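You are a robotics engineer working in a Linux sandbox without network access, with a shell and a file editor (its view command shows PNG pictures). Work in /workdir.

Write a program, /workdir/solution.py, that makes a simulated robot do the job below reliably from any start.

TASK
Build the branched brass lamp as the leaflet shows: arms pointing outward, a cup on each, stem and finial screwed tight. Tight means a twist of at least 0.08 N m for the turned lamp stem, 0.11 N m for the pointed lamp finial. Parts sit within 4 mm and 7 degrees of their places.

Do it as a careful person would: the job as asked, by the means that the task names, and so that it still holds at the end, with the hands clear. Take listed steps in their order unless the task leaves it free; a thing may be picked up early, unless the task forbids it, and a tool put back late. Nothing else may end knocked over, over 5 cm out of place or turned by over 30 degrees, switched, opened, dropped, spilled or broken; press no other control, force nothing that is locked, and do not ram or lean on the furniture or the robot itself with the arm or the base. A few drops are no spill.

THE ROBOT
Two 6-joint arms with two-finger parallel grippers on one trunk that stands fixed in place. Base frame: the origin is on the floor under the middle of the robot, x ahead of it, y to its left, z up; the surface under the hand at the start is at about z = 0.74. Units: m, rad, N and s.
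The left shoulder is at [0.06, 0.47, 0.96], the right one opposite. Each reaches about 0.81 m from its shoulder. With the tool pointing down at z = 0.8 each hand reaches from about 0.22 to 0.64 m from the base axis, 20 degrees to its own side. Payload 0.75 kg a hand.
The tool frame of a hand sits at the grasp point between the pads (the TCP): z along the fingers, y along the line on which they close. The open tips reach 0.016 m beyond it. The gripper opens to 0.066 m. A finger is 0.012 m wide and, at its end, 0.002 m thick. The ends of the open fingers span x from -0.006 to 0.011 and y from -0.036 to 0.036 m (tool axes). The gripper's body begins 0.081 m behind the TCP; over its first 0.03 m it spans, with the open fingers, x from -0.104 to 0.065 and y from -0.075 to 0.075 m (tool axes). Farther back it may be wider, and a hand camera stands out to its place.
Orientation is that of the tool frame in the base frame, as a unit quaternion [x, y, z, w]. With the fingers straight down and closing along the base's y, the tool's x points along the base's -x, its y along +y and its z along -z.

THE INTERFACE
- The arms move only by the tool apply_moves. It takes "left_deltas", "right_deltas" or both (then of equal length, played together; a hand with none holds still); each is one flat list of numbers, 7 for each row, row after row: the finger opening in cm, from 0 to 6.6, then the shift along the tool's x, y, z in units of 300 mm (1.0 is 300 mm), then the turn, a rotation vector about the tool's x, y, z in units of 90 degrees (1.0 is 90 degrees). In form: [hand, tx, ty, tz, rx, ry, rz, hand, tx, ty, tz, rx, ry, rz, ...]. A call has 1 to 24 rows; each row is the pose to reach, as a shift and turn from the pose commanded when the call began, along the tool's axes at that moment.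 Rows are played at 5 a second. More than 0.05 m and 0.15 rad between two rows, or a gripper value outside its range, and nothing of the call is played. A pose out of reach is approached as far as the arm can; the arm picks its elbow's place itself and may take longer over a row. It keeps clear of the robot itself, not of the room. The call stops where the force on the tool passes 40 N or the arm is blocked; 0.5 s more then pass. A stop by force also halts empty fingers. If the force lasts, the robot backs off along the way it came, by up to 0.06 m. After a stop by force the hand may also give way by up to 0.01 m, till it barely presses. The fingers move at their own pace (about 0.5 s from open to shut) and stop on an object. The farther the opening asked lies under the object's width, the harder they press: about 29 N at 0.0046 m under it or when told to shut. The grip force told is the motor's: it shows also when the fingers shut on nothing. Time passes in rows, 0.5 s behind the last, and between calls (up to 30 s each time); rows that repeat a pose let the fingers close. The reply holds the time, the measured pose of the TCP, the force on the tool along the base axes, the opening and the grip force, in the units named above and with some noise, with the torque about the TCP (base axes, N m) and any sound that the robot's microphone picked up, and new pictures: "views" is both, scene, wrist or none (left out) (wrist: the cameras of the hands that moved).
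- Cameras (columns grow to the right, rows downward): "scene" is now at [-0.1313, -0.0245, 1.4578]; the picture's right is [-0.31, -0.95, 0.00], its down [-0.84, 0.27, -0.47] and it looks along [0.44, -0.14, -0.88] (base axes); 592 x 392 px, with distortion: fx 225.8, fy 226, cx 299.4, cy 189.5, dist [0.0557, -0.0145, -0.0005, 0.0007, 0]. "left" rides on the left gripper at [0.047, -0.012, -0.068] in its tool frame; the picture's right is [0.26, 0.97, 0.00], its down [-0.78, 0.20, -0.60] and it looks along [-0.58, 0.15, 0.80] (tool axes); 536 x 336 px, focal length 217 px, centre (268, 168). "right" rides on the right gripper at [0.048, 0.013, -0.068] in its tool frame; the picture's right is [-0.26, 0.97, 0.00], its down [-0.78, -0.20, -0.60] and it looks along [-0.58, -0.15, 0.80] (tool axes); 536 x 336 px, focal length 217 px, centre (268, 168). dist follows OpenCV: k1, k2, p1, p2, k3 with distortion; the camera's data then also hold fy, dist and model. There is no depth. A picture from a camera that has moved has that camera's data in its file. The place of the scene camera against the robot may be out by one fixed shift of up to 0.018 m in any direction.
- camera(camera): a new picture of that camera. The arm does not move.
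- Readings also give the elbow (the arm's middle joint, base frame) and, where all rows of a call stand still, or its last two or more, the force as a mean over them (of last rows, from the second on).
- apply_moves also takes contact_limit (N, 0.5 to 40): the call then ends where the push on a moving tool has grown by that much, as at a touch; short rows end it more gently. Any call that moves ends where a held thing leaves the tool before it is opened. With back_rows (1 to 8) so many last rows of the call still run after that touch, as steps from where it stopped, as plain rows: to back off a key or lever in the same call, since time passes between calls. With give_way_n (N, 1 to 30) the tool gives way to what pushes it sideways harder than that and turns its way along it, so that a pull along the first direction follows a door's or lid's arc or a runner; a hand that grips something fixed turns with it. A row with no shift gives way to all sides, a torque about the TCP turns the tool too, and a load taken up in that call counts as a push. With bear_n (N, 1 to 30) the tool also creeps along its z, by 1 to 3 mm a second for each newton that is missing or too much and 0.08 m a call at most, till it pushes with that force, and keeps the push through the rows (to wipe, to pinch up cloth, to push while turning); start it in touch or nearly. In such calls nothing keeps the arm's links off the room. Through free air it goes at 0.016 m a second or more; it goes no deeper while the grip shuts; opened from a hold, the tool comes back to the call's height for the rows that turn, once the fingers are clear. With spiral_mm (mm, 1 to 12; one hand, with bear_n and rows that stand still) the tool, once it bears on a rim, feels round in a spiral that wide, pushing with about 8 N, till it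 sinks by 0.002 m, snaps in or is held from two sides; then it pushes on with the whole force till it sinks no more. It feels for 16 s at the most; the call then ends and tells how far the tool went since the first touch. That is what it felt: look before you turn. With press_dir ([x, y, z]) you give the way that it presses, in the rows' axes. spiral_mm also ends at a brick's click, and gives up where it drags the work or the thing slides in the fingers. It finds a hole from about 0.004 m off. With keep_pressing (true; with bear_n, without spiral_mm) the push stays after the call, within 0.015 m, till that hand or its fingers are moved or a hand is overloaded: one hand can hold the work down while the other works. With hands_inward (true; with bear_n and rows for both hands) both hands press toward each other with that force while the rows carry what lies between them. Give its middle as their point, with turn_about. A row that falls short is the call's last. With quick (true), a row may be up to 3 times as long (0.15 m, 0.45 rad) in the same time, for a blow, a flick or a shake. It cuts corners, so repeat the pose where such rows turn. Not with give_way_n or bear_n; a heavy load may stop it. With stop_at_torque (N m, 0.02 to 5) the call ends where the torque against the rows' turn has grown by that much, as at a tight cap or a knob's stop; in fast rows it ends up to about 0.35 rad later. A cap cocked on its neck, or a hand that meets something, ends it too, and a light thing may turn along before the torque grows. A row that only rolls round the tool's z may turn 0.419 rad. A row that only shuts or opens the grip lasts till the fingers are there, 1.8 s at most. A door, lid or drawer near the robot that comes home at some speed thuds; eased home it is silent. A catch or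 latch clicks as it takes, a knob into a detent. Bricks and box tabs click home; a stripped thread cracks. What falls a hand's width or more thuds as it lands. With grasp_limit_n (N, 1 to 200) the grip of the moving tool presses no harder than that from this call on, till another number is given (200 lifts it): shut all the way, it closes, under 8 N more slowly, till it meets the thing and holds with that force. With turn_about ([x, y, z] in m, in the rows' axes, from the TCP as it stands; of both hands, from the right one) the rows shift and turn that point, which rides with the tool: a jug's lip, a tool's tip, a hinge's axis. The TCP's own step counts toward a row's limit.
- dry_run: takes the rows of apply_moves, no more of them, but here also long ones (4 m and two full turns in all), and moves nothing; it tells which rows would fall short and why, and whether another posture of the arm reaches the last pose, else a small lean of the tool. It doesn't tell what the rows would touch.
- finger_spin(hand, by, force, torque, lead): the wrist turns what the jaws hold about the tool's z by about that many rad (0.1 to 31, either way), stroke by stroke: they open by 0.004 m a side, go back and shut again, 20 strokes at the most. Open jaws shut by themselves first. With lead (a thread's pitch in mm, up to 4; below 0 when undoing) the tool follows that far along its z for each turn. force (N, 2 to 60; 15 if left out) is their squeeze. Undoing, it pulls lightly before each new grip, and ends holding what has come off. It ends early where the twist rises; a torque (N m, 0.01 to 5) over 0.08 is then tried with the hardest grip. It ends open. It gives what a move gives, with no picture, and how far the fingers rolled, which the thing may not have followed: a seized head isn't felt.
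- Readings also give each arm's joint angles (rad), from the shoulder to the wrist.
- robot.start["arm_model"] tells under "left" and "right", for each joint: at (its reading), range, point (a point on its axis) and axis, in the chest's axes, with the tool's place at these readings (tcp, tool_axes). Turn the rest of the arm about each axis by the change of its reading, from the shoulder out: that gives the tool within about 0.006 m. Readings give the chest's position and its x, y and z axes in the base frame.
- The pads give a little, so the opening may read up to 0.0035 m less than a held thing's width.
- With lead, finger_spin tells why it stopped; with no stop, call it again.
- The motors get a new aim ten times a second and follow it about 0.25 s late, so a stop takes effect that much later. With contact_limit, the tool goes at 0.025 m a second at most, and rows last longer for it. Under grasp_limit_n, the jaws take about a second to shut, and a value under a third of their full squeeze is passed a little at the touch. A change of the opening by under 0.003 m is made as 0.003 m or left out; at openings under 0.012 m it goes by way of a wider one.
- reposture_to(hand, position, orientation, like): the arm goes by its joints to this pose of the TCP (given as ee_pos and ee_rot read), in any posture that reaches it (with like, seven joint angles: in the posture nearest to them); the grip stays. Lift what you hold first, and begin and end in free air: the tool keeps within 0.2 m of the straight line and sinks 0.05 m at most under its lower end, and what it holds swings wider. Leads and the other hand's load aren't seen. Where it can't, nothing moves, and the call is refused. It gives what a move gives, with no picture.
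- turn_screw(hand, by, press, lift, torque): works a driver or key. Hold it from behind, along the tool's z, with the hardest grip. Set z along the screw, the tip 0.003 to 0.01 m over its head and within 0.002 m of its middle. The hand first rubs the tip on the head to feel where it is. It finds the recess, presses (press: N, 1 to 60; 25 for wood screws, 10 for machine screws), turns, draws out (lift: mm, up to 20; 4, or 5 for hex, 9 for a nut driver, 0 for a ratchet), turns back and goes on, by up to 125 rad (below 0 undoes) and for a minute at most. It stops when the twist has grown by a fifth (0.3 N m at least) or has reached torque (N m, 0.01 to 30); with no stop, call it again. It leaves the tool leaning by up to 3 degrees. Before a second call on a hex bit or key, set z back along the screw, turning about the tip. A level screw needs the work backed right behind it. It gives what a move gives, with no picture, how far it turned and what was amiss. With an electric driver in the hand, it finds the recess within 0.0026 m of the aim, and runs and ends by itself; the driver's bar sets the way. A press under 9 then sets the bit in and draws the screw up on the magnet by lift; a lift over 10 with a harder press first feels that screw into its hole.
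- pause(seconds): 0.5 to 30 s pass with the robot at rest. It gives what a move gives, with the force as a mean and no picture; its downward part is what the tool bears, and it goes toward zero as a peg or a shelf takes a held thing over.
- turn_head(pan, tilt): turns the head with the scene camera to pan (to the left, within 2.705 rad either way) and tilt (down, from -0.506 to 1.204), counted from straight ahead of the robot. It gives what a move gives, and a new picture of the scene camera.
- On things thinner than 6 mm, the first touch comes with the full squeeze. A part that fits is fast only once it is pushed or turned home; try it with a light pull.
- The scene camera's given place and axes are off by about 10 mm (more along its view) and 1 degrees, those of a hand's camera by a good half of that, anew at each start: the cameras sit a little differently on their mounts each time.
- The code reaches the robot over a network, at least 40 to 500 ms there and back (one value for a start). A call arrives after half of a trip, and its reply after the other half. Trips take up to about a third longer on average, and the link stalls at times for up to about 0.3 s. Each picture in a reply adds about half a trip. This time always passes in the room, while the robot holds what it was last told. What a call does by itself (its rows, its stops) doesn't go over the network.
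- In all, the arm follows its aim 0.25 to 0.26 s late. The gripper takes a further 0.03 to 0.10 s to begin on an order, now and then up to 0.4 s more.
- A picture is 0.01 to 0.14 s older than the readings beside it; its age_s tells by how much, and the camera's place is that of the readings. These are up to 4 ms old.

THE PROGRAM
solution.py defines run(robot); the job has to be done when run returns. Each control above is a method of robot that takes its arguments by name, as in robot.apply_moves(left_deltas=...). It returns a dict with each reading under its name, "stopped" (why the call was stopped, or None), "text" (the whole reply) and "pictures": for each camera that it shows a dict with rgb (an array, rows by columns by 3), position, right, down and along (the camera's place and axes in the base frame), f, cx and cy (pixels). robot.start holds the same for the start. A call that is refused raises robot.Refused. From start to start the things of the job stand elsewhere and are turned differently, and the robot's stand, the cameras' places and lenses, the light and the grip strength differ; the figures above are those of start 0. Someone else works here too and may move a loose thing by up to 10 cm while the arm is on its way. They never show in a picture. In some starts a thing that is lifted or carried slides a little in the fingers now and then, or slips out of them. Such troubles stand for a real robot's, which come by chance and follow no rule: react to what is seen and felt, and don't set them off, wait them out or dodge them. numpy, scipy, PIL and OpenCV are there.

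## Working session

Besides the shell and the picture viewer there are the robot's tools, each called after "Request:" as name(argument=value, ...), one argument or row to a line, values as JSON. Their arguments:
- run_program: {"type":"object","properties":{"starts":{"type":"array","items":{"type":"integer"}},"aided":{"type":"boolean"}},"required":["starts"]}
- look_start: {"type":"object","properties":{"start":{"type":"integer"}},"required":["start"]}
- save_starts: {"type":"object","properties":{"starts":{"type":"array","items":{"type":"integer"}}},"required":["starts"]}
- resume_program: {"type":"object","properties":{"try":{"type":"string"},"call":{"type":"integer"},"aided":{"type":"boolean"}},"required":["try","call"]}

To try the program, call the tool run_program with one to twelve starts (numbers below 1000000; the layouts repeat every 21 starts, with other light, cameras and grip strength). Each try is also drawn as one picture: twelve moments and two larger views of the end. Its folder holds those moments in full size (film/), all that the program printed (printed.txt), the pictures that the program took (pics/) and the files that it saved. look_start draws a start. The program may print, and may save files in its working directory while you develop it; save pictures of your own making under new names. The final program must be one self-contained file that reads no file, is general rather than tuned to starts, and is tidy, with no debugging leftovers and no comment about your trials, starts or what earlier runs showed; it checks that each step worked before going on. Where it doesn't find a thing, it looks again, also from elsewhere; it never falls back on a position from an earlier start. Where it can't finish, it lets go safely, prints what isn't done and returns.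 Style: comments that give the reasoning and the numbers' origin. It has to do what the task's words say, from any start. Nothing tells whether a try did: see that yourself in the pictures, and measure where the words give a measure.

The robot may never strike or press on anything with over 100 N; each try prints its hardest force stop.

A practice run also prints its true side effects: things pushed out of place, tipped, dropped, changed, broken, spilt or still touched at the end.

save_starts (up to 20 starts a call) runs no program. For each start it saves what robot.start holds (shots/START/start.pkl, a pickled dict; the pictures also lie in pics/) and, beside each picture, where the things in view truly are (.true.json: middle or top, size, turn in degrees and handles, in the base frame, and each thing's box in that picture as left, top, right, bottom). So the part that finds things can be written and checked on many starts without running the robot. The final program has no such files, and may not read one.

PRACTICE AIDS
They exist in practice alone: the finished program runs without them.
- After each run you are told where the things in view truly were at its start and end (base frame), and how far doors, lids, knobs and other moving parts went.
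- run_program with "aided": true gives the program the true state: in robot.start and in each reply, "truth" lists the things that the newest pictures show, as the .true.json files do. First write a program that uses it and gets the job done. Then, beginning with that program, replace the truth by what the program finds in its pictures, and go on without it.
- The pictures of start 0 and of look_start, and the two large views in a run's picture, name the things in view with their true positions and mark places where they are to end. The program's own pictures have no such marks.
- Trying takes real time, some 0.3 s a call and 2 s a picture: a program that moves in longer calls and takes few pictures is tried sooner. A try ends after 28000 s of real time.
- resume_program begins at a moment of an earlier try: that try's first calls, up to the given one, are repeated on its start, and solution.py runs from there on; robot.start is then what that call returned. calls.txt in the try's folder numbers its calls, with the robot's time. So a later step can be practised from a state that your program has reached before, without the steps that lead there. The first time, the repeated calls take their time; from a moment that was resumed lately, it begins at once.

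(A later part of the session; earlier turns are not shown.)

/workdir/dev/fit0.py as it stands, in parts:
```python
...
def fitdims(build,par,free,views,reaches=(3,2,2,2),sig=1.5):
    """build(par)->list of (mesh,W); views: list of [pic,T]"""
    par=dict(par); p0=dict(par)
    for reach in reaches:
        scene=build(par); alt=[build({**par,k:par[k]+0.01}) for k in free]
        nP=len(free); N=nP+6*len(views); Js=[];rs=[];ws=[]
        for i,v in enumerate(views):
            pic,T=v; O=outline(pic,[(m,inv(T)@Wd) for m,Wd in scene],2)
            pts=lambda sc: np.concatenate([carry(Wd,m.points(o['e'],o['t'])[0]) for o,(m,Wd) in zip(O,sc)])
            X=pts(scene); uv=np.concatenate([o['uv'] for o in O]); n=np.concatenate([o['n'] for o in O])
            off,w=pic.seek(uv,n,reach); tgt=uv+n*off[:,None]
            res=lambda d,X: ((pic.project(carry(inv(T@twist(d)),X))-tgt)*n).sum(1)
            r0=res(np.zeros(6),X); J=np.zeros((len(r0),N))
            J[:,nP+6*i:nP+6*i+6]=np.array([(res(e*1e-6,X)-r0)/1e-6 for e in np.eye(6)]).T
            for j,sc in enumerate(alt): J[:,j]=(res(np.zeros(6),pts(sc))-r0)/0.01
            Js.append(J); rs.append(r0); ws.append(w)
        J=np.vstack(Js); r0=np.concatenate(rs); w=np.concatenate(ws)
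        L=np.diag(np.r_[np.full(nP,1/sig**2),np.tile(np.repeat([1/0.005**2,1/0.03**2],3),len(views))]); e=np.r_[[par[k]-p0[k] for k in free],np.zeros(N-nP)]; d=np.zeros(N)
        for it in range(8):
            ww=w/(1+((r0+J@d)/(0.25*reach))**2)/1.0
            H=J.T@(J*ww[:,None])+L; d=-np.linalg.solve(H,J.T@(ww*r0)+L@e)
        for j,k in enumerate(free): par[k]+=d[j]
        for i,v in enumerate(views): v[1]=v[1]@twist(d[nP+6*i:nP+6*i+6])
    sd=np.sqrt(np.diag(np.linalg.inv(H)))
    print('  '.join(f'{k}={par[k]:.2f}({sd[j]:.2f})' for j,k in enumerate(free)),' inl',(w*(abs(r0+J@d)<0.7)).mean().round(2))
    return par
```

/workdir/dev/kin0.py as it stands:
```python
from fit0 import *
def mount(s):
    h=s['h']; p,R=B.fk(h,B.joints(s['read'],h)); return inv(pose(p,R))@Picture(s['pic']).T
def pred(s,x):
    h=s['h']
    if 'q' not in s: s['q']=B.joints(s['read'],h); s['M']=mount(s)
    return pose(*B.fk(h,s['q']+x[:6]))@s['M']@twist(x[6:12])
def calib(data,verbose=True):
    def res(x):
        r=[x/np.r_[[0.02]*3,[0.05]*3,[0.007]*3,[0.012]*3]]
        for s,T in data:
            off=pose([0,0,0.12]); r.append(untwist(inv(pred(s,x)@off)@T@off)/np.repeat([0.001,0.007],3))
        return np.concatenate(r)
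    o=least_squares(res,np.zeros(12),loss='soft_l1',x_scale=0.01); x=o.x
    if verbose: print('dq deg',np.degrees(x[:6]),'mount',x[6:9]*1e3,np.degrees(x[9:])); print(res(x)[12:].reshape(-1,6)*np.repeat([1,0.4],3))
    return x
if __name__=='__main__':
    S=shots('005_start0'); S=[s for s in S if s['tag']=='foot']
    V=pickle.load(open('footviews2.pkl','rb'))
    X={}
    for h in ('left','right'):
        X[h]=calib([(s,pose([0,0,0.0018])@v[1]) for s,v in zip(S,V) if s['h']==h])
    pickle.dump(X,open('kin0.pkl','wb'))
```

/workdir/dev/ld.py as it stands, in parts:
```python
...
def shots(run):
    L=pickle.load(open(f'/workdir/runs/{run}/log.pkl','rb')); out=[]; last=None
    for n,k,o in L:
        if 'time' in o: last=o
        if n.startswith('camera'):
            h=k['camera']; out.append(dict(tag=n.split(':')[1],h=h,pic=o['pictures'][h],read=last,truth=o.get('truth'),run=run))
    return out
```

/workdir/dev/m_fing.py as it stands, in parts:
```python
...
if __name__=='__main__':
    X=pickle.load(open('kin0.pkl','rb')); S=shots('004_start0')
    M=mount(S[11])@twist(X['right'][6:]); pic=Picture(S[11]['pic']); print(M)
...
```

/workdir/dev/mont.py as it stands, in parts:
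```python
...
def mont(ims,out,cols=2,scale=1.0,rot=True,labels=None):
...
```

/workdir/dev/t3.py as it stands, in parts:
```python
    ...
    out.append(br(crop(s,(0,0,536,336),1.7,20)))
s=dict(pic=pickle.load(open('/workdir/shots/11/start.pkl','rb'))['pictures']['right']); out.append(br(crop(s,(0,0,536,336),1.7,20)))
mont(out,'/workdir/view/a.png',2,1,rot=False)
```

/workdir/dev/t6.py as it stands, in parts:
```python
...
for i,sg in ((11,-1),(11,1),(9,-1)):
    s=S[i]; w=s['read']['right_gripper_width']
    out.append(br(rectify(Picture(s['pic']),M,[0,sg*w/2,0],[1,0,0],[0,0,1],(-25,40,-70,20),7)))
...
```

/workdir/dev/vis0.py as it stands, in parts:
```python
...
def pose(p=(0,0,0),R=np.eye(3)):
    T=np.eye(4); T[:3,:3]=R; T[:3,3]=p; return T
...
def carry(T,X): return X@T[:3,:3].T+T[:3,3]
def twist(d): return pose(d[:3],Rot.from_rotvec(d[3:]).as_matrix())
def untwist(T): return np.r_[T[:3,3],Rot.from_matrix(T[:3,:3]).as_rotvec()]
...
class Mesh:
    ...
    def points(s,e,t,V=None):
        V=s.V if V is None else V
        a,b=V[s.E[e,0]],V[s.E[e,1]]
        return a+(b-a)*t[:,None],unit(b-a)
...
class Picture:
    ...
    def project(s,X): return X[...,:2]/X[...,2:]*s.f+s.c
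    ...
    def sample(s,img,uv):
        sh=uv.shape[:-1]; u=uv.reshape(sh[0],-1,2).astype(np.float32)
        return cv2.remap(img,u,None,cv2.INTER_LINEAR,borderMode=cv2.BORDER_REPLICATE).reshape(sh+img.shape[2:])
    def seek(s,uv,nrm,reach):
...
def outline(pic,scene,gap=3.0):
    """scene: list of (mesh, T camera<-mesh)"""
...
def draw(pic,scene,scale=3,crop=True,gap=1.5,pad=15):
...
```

View /workdir/view/a.png

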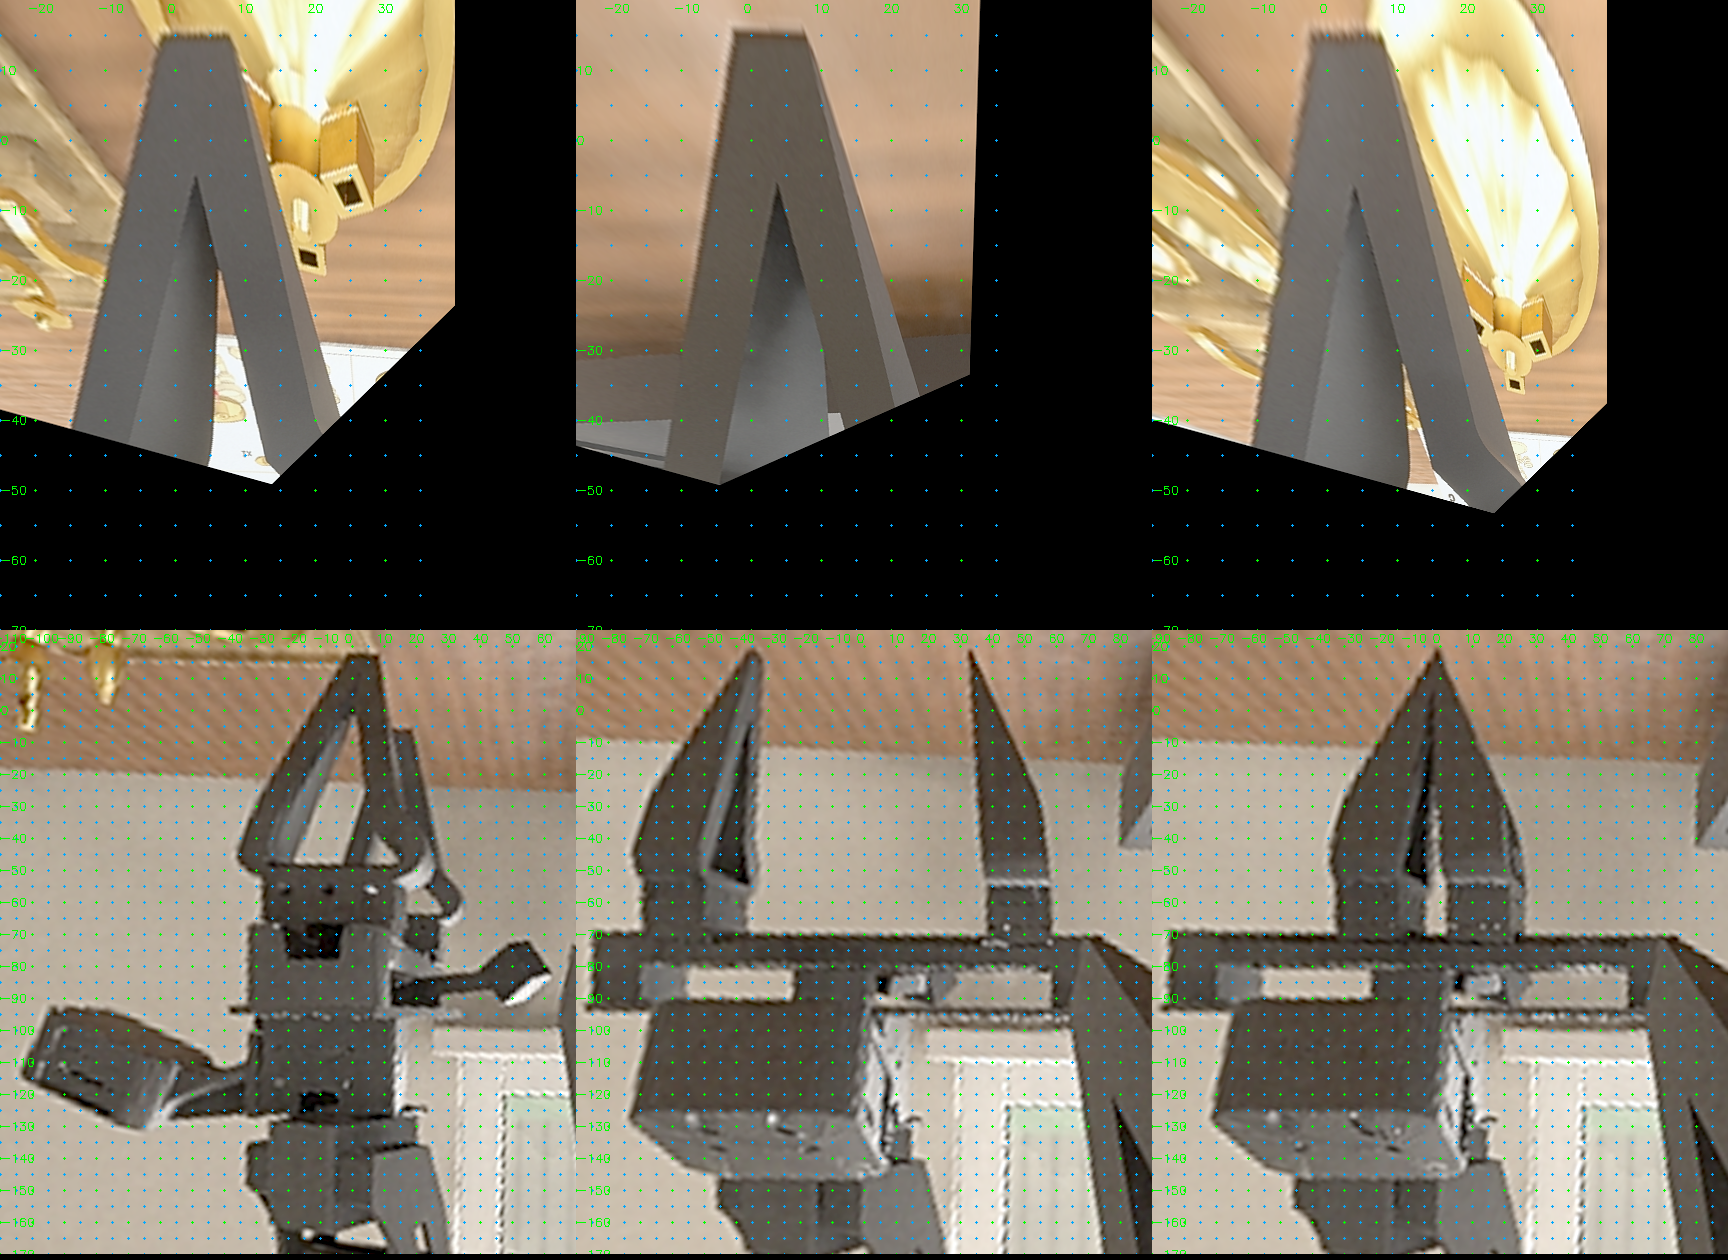

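```bash
cd /workdir/dev; cat > t7.py <<'E'
from m_fing import *
S=shots('004_start0')
M=np.array([[-0.2638,-0.7774,-0.571,0.0371],[0.9646,-0.2146,-0.1535,0.0087],[-0.0032,-0.5913,0.8065,-0.0588],[0,0,0,1]])
def finger(p,w):
    L=[]
    for sg in (1,-1):
        rings=[]
        for z,xa,xb,xc,xd,yi,yo in ((p['zt'],p['a0'],p['b0'],p['a0'],p['b0'],p['i0'],p['i0']+p['t0']),(-20,p['a1'],p['b1'],p['c1'],p['b1'],p['i1'],p['t1'])):
            r=np.array([[xa,yi,z],[xc,yo,z],[xd,yo,z],[xb,yi,z]],float); r[:,1]=(r[:,1]+w*500)*sg
            rings.append(r if sg>0 else r[::-1])
        L.append(np.array([np.tile(rings[1].mean(0),(4,1)),rings[1],rings[0],np.tile(rings[0].mean(0),(4,1))]))
    return L
fp=dict(zt=15.8,a0=7.5,b0=-2.3,i0=0,t0=0.7,a1=16,b1=-12,c1=14,i1=2,t1=16)
def out2(pic,m,T,gap=2):
    o=outline(pic,[(m,inv(T))],gap)[0]; k=o['rim']&(o['X'][:,2]>-0.019); return {a:b[k] for a,b in o.items()}
views=[[Picture(s['pic']),s['read']['right_gripper_width'],0] for s in S[7:12]]; cams=[M]; noms=[mount(S[11])]
def solve(par,free,reaches,views):
    p0=dict(par)
    for reach in reaches:
        nP=len(free); N=nP+6*len(cams); Js=[];rs=[];ws=[]
        for pic,w,c in views:
            T=cams[c]; m=Mesh(*finger(par,w)); o=out2(pic,m,T); n=o['n']
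            off,wt=pic.seek(o['uv'],n,reach); tgt=o['uv']+n*off[:,None]
            res=lambda d,X: ((pic.project(carry(inv(T@twist(d)),X))-tgt)*n).sum(1)
            r0=res(np.zeros(6),o['X']); J=np.zeros((len(r0),N))
            J[:,nP+6*c:nP+6*c+6]=np.array([(res(e*1e-6,o['X'])-r0)/1e-6 for e in np.eye(6)]).T
            for j,k in enumerate(free): J[:,j]=(res(np.zeros(6),Mesh(*finger({**par,k:par[k]+0.01},w)).points(o['e'],o['t'])[0])-r0)/0.01
            Js.append(J); rs.append(r0); ws.append(wt)
        J=np.vstack(Js); r0=np.concatenate(rs); w=np.concatenate(ws)
        L=np.diag(np.r_[np.full(nP,1/3**2),np.tile(np.repeat([1/0.006**2,1/0.01**2],3),len(cams))]); e=np.r_[[par[k]-p0[k] for k in free],np.concatenate([untwist(inv(a)@b) for a,b in zip(noms,cams)])]; d=np.zeros(N)
        for it in range(8):
            ww=w/(1+((r0+J@d)/(0.25*reach))**2)/max(1,reach/3)**2
            H=J.T@(J*ww[:,None])+L; d=-np.linalg.solve(H,J.T@(ww*r0)+L@e)
        for j,k in enumerate(free): par[k]+=d[j]
        for i in range(len(cams)): cams[i]=cams[i]@twist(d[nP+6*i:nP+6*i+6])
    sd=np.sqrt(np.diag(np.linalg.inv(H)))
    print('  '.join(f'{k}={par[k]:.2f}({sd[j]:.2f})' for j,k in enumerate(free)),' inl',(w*(abs(r0+J@d)<0.7)).mean().round(2))
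solve(fp,['a1','b1','c1','i1','t1'],(25,20,15,10,6,4,3),views)
solve(fp,list(fp),(4,3,2,2),views)
for i in range(20):
    s=pickle.load(open(f'/workdir/shots/{i}/start.pkl','rb'))
    for h in ('left','right'):
        pic=Picture(s['pictures'][h]); N=mount(dict(h=h,read=s,pic=s['pictures'][h])); m=Mesh(*finger(fp,0.0659))
        gx=cv2.Sobel(pic.feat,cv2.CV_32F,1,0)/8; gy=cv2.Sobel(pic.feat,cv2.CV_32F,0,1)/8
        dark=cv2.GaussianBlur(((pic.soft[...,0]-pic.soft[...,2]<0.3*pic.soft[...,0]+5)&(pic.soft.mean(2)<120)).astype(np.float32),(0,0),2)
        o=out2(pic,m,N,4); X=o['X']; D=m.points(o['e'],o['t'])[1]
        g=np.mgrid[-14:15:2,-14:15:2,-20:21:2].reshape(3,-1).T/1e3
        C=carry(inv(N),X)[None]-g[:,None]; uv=pic.project(C)
        a=pic.sample(dark,uv+3*o['n'])-pic.sample(dark,uv-3*o['n']); n0=o['n']
        # outward sign from the face normals
        F=m.EF[o['e']]; nn=(m.N[F[:,0]]+m.N[F[:,1]]); ou=pic.project(carry(inv(N),X+nn*1e-4))-o['uv']; sg=np.sign((ou*n0).sum(1))
        sc=(-a*sg).mean(1); k=sc.argmax()
        cams.append(N@pose(g[k])); noms.append(N); views.append([pic,0.0659,len(cams)-1])
solve(fp,[],(8,6,4,3),views)
solve(fp,list(fp),(4,3,2,2,2),views)
E_=np.array([untwist(inv(a)@b) for a,b in zip(noms,cams)])*[1e3,1e3,1e3,57.3,57.3,57.3]
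print(E_[:3]); print('left',E_[1::2].mean(0),E_[1::2].std(0)); print('right',E_[2::2].mean(0),E_[2::2].std(0)); print(abs(E_).max(0))
mont([draw(views[i][0],[(Mesh(*finger(fp,views[i][1])),inv(cams[views[i][2]]))],1.1,crop=False,gap=4) for i in (0,2,4,5,8,11,14,21,28)],'/workdir/view/a.png',3,1)
E
time python3 t7.py
```

```text
a1=16.00(3.00)  b1=-15.35(0.46)  c1=14.40(0.36)  i1=3.48(0.08)  t1=17.81(0.34)  inl 0.97
zt=14.22(2.36)  a0=8.00(1.48)  b0=-2.00(1.48)  i0=-0.04(0.05)  t0=1.86(0.25)  a1=16.00(3.00)  b1=-14.33(1.66)  c1=14.86(1.57)  i1=3.43(0.25)  t1=17.19(1.10)  inl 0.99
  inl 0.99
zt=15.17(0.89)  a0=7.96(0.80)  b0=-1.94(0.80)  i0=-0.00(0.04)  t0=1.82(0.11)  a1=16.00(3.00)  b1=-14.46(0.86)  c1=15.14(0.82)  i1=3.42(0.11)  t1=16.87(0.45)  inl 0.99
[[-0.1509  2.2836 13.0347  0.2136 -0.0742  0.4415]
 [-3.172  -4.7465 -7.1178  0.051   0.1927  0.0309]
 [-0.1788  2.0199 13.3168  0.0994 -0.1571  0.3469]]
left [ 0.3438 -0.8274 -0.8345 -0.0065  0.1511 -0.0897] [3.4768 3.4733 7.5061 0.2975 0.3007 0.2778]
right [ 0.8088  0.7501 -0.0022 -0.0172 -0.072   0.0586] [2.8935 2.9498 6.0212 0.3779 0.2339 0.3227]
[ 9.0764  7.093  14.816   0.8965  0.7686  0.6327]
real	0m4.472s
user	0m6.166s
sys	0m0.373s
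```

View /workdir/view/a.png

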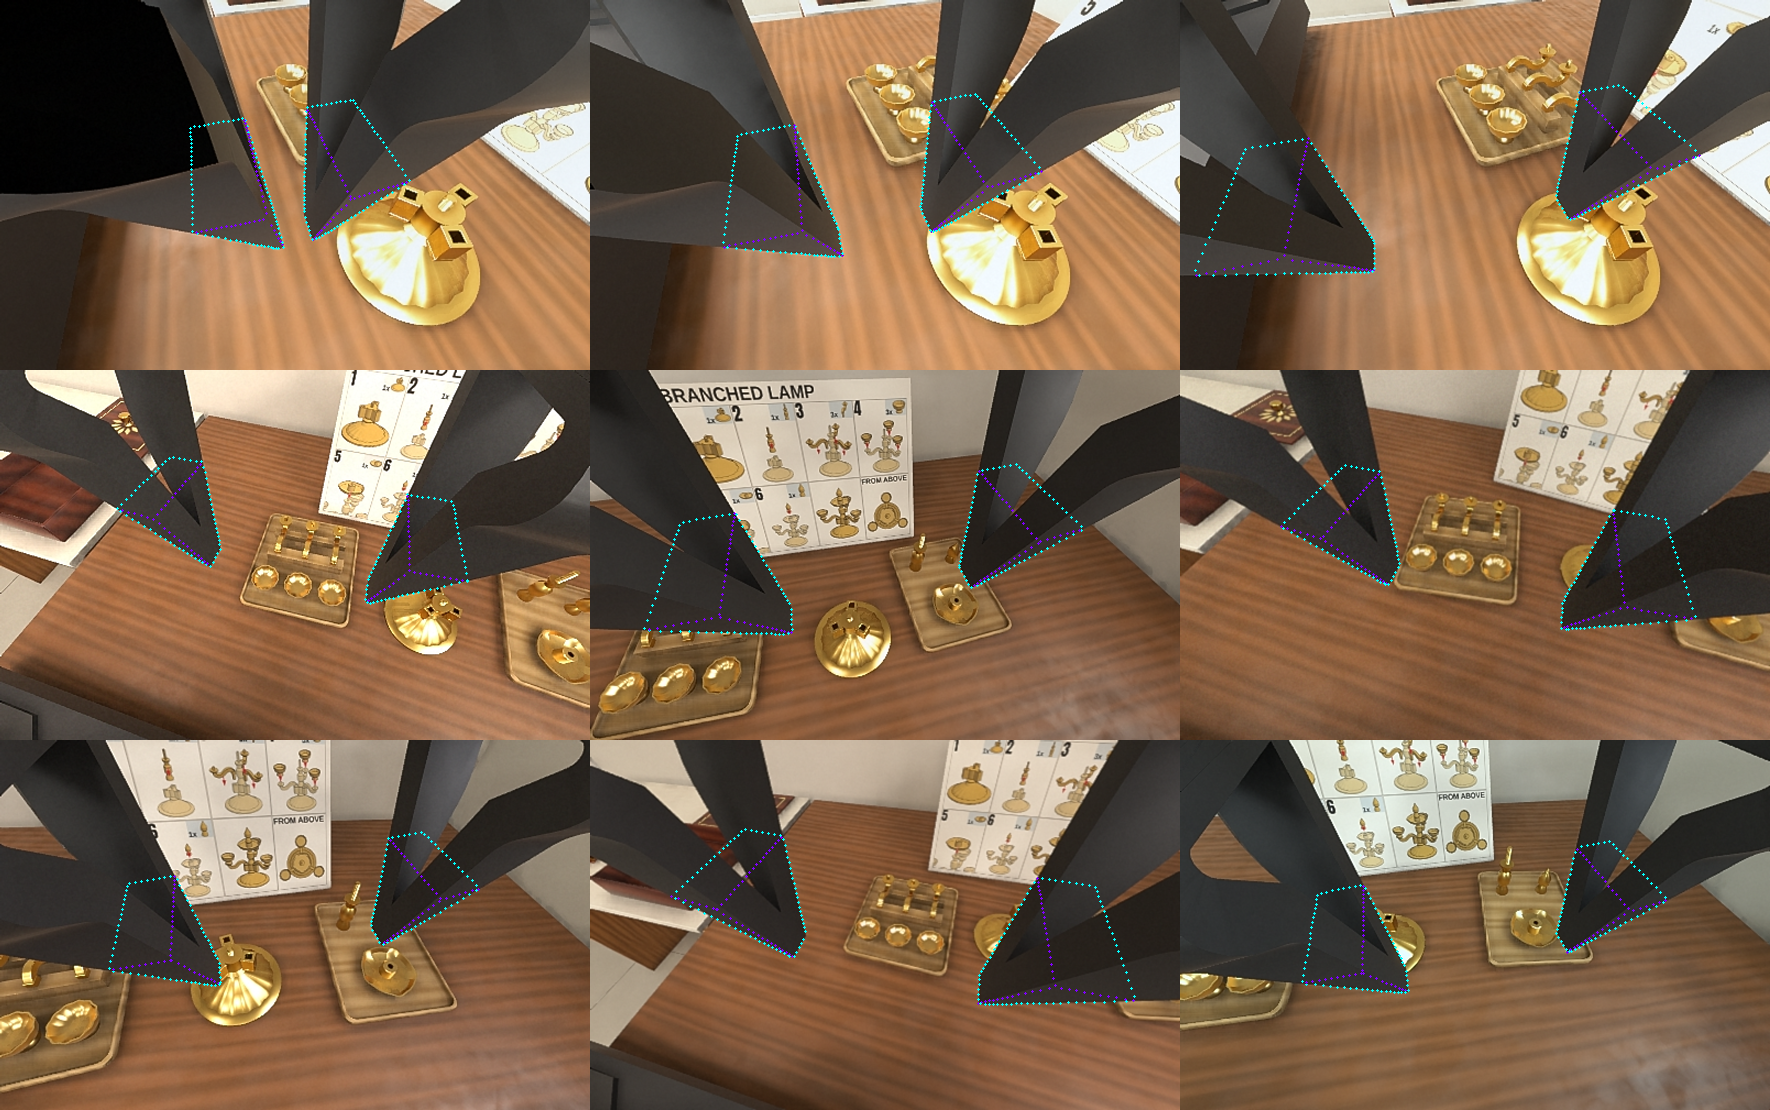

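```bash
cd /workdir; ls; ls dev runs; wc -l dev/*.py; cat dev/base.py
```

```text
dev
pics
runs
shots
solution.py
start0
view
dev:
base.py
e1.py
e2.py
e3.py
fit0.py
footviews.pkl
footviews2.pkl
kin0.pkl
kin0.py
ld.py
m_fing.py
m_foot.py
mont.py
t1.py
t2.py
t3.py
t4.py
t5.py
t6.py
t7.py
vis0.py

runs:
002_start0
003_start0
004_start0
005_start0
   82 dev/base.py
   34 dev/e1.py
   39 dev/e2.py
   37 dev/e3.py
   89 dev/fit0.py
   23 dev/kin0.py
   12 dev/ld.py
   26 dev/m_fing.py
   20 dev/m_foot.py
   15 dev/mont.py
   36 dev/t1.py
   14 dev/t2.py
    8 dev/t3.py
    9 dev/t4.py
   13 dev/t5.py
   15 dev/t6.py
   58 dev/t7.py
  114 dev/vis0.py
  644 total
import numpy as np, pickle, os
from scipy.spatial.transform import Rotation as Rot
np.set_printoptions(precision=4,suppress=True,linewidth=160)
DOWN=np.array([[-1.,0,0],[0,1,0],[0,0,-1]])
def Rz(a): c,s=np.cos(a),np.sin(a); return np.array([[c,-s,0],[s,c,0],[0,0,1.]])
def Ry(a): c,s=np.cos(a),np.sin(a); return np.array([[c,0,s],[0,1.,0],[-s,0,c]])
def Rx(a): c,s=np.cos(a),np.sin(a); return np.array([[1.,0,0],[0,c,-s],[0,s,c]])
def logR(R): return Rot.from_matrix(R).as_rotvec()
def expR(w): return Rot.from_rotvec(w).as_matrix()
SG={'left':-1.,'right':1.}
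SH={'left':np.array([0.06,0.47,0.96]),'right':np.array([0.06,-0.47,0.96])}
LO=np.array([-3.054,-1.815,0.035,-3.054,-1.832,-3.054]); HI=np.array([3.054,1.221,3.106,3.054,2.199,3.054])
UP=np.array([0.05955,0,0.3]); L3=0.1997
def fk(h,q):
    s=SG[h]; A=Rz(s*q[0])@Ry(q[1]); B=A@Ry(q[2]); R=B@Rz(s*q[3])@Ry(q[4])@Rz(s*q[5])
    return SH[h]+A@UP+B[:,2]*0.3+R[:,2]*L3,R
def ik(h,p,R):
    s=SG[h]; w=p-R[:,2]*L3-SH[h]; r=np.hypot(w[0],w[1]); d=np.hypot(r,w[2]); l1=np.linalg.norm(UP); off=np.arctan2(UP[0],UP[2])
    c=(d*d-l1*l1-0.09)/(0.6*l1)
    if abs(c)>1: return None
    e=np.arccos(c); q0=s*np.arctan2(w[1],w[0])
    q1=np.arctan2(r,w[2])-np.arctan2(0.3*np.sin(e),l1+0.3*np.cos(e))-off; q2=e+off
    W=(Rz(s*q0)@Ry(q1+q2)).T@R
    return np.array([q0,q1,q2,s*np.arctan2(W[1,2],W[0,2]),np.arccos(np.clip(W[2,2],-1,1)),s*np.arctan2(W[2,1],-W[2,0])])
def jac(h,q):
    p,R=fk(h,q); J=np.zeros((6,6))
    for j in range(6):
        e=np.zeros(6); e[j]=1e-6; p1,R1=fk(h,q+e); J[:3,j]=(p1-p)/1e-6; J[3:,j]=logR(R1@R.T)/1e-6
    return J
def meas(o,h): return np.array(o[h+'_ee_pos']),Rot.from_quat(o[h+'_ee_rot']).as_matrix()
def joints(o,h):
    q=np.array(o[h+'_joint angles'])[[0,1,3,4,5,6]]
    p,R=meas(o,h); p=p-(np.array(o['chest position'])-[0,0,0.96])*0; p0,R0=fk(h,q); J=jac(h,q)
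    A=np.vstack([J[:3]/1e-4,J[3:]/7e-4,np.eye(6)/4e-4]); b=np.r_[(p-p0)/1e-4,logR(R@R0.T)/7e-4,np.zeros(6)]
    return q+np.linalg.lstsq(A,b,rcond=None)[0]
class Dev:
    def __init__(s,robot):
        s.r=robot; s.last=robot.start; s.log=[('start',{},robot.start)]
        s.grip={h:(6.6 if robot.start[h+'_gripper_width']>0.06 else 0.0) for h in('left','right')}
        s.cmd={h:s.pose(h) for h in SG}
    def call(s,name,tag='',**k):
        o=getattr(s.r,name)(**k)
        if 'left_ee_pos' in o: s.last=o
        s.log.append((name+':'+tag,dict(k,cmd=dict(s.cmd)),o)); return o
    def save(s): pickle.dump(s.log,open('log.pkl','wb'))
    def pose(s,h): return meas(s.last,h)
    def play(s,h,poses,tag='',**k):
        p0,R0=s.cmd[h]; rows=[]
        for p,R in poses: rows+=[s.grip[h],*(R0.T@(p-p0)/0.3),*(logR(R0.T@R)/(np.pi/2))]
        s.cmd[h]=poses[-1]
        o=s.call('apply_moves',tag,**{h+'_deltas':[float(x) for x in rows]},**k)
        if o['stopped'] or 'bear_n' in k or 'give_way_n' in k: s.cmd[h]=s.pose(h)
        return o
    def go(s,h,p,R,step=0.04,astep=0.14,hold=0,tag='',quiet=False,**k):
        p=np.array(p,float); p0,R0=s.cmd[h]
        q=ik(h,p,R)
        if q is None or (q<LO).any() or (q>HI).any():
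            print('UNREACHABLE',tag,h,p,q); return None
        d=p-p0; w=logR(R0.T@R)
        n=max(1,int(np.ceil(max(np.linalg.norm(d)/step,np.linalg.norm(w)/astep))))
        P=[(p0+d*i/n,R0@expR(w*i/n)) for i in list(range(1,n+1))+[n]*hold]
        for i in range(0,len(P),20):
            o=s.play(h,P[i:i+20],tag,**k)
            if o['stopped']: break
        if not quiet: s.show(h,tag,p,R)
        return o
    def show(s,h,tag,p,R):
        p1,R1=s.pose(h); o=s.last
        print(tag,h,'t',o['time'],'err mm',np.round((p1-p)*1e3,1),'deg',np.round(np.degrees(logR(R1@R.T)),1),'F',o[h+'_ft_force'],'T',o[h+'_wrist_torque'],'w',o[h+'_gripper_width'],o['stopped'])
    def shot(s,h,tag=''): return s.call('camera',tag,camera=h)
    def setgrip(s,h,w,**k):
        s.grip[h]=w; return s.play(h,[s.cmd[h]]*2,'grip',**k)
CAM={'left':np.array([0.047,-0.012,-0.068]),'right':np.array([0.048,0.013,-0.068])}
ALONG={'left':np.array([-0.58,0.15,0.80]),'right':np.array([-0.58,-0.15,0.80])}
def things(o):
    t={}
    for x in o['truth']: t.setdefault(x['name'],[]).append(x)
    return t
def viewpose(h,target,dist,yaw,pitch):
    R=Rz(np.radians(yaw))@Ry(-np.radians(pitch))@DOWN
    a=ALONG[h]/np.linalg.norm(ALONG[h])
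    return np.array(target)-R@(CAM[h]+a*dist),R
```

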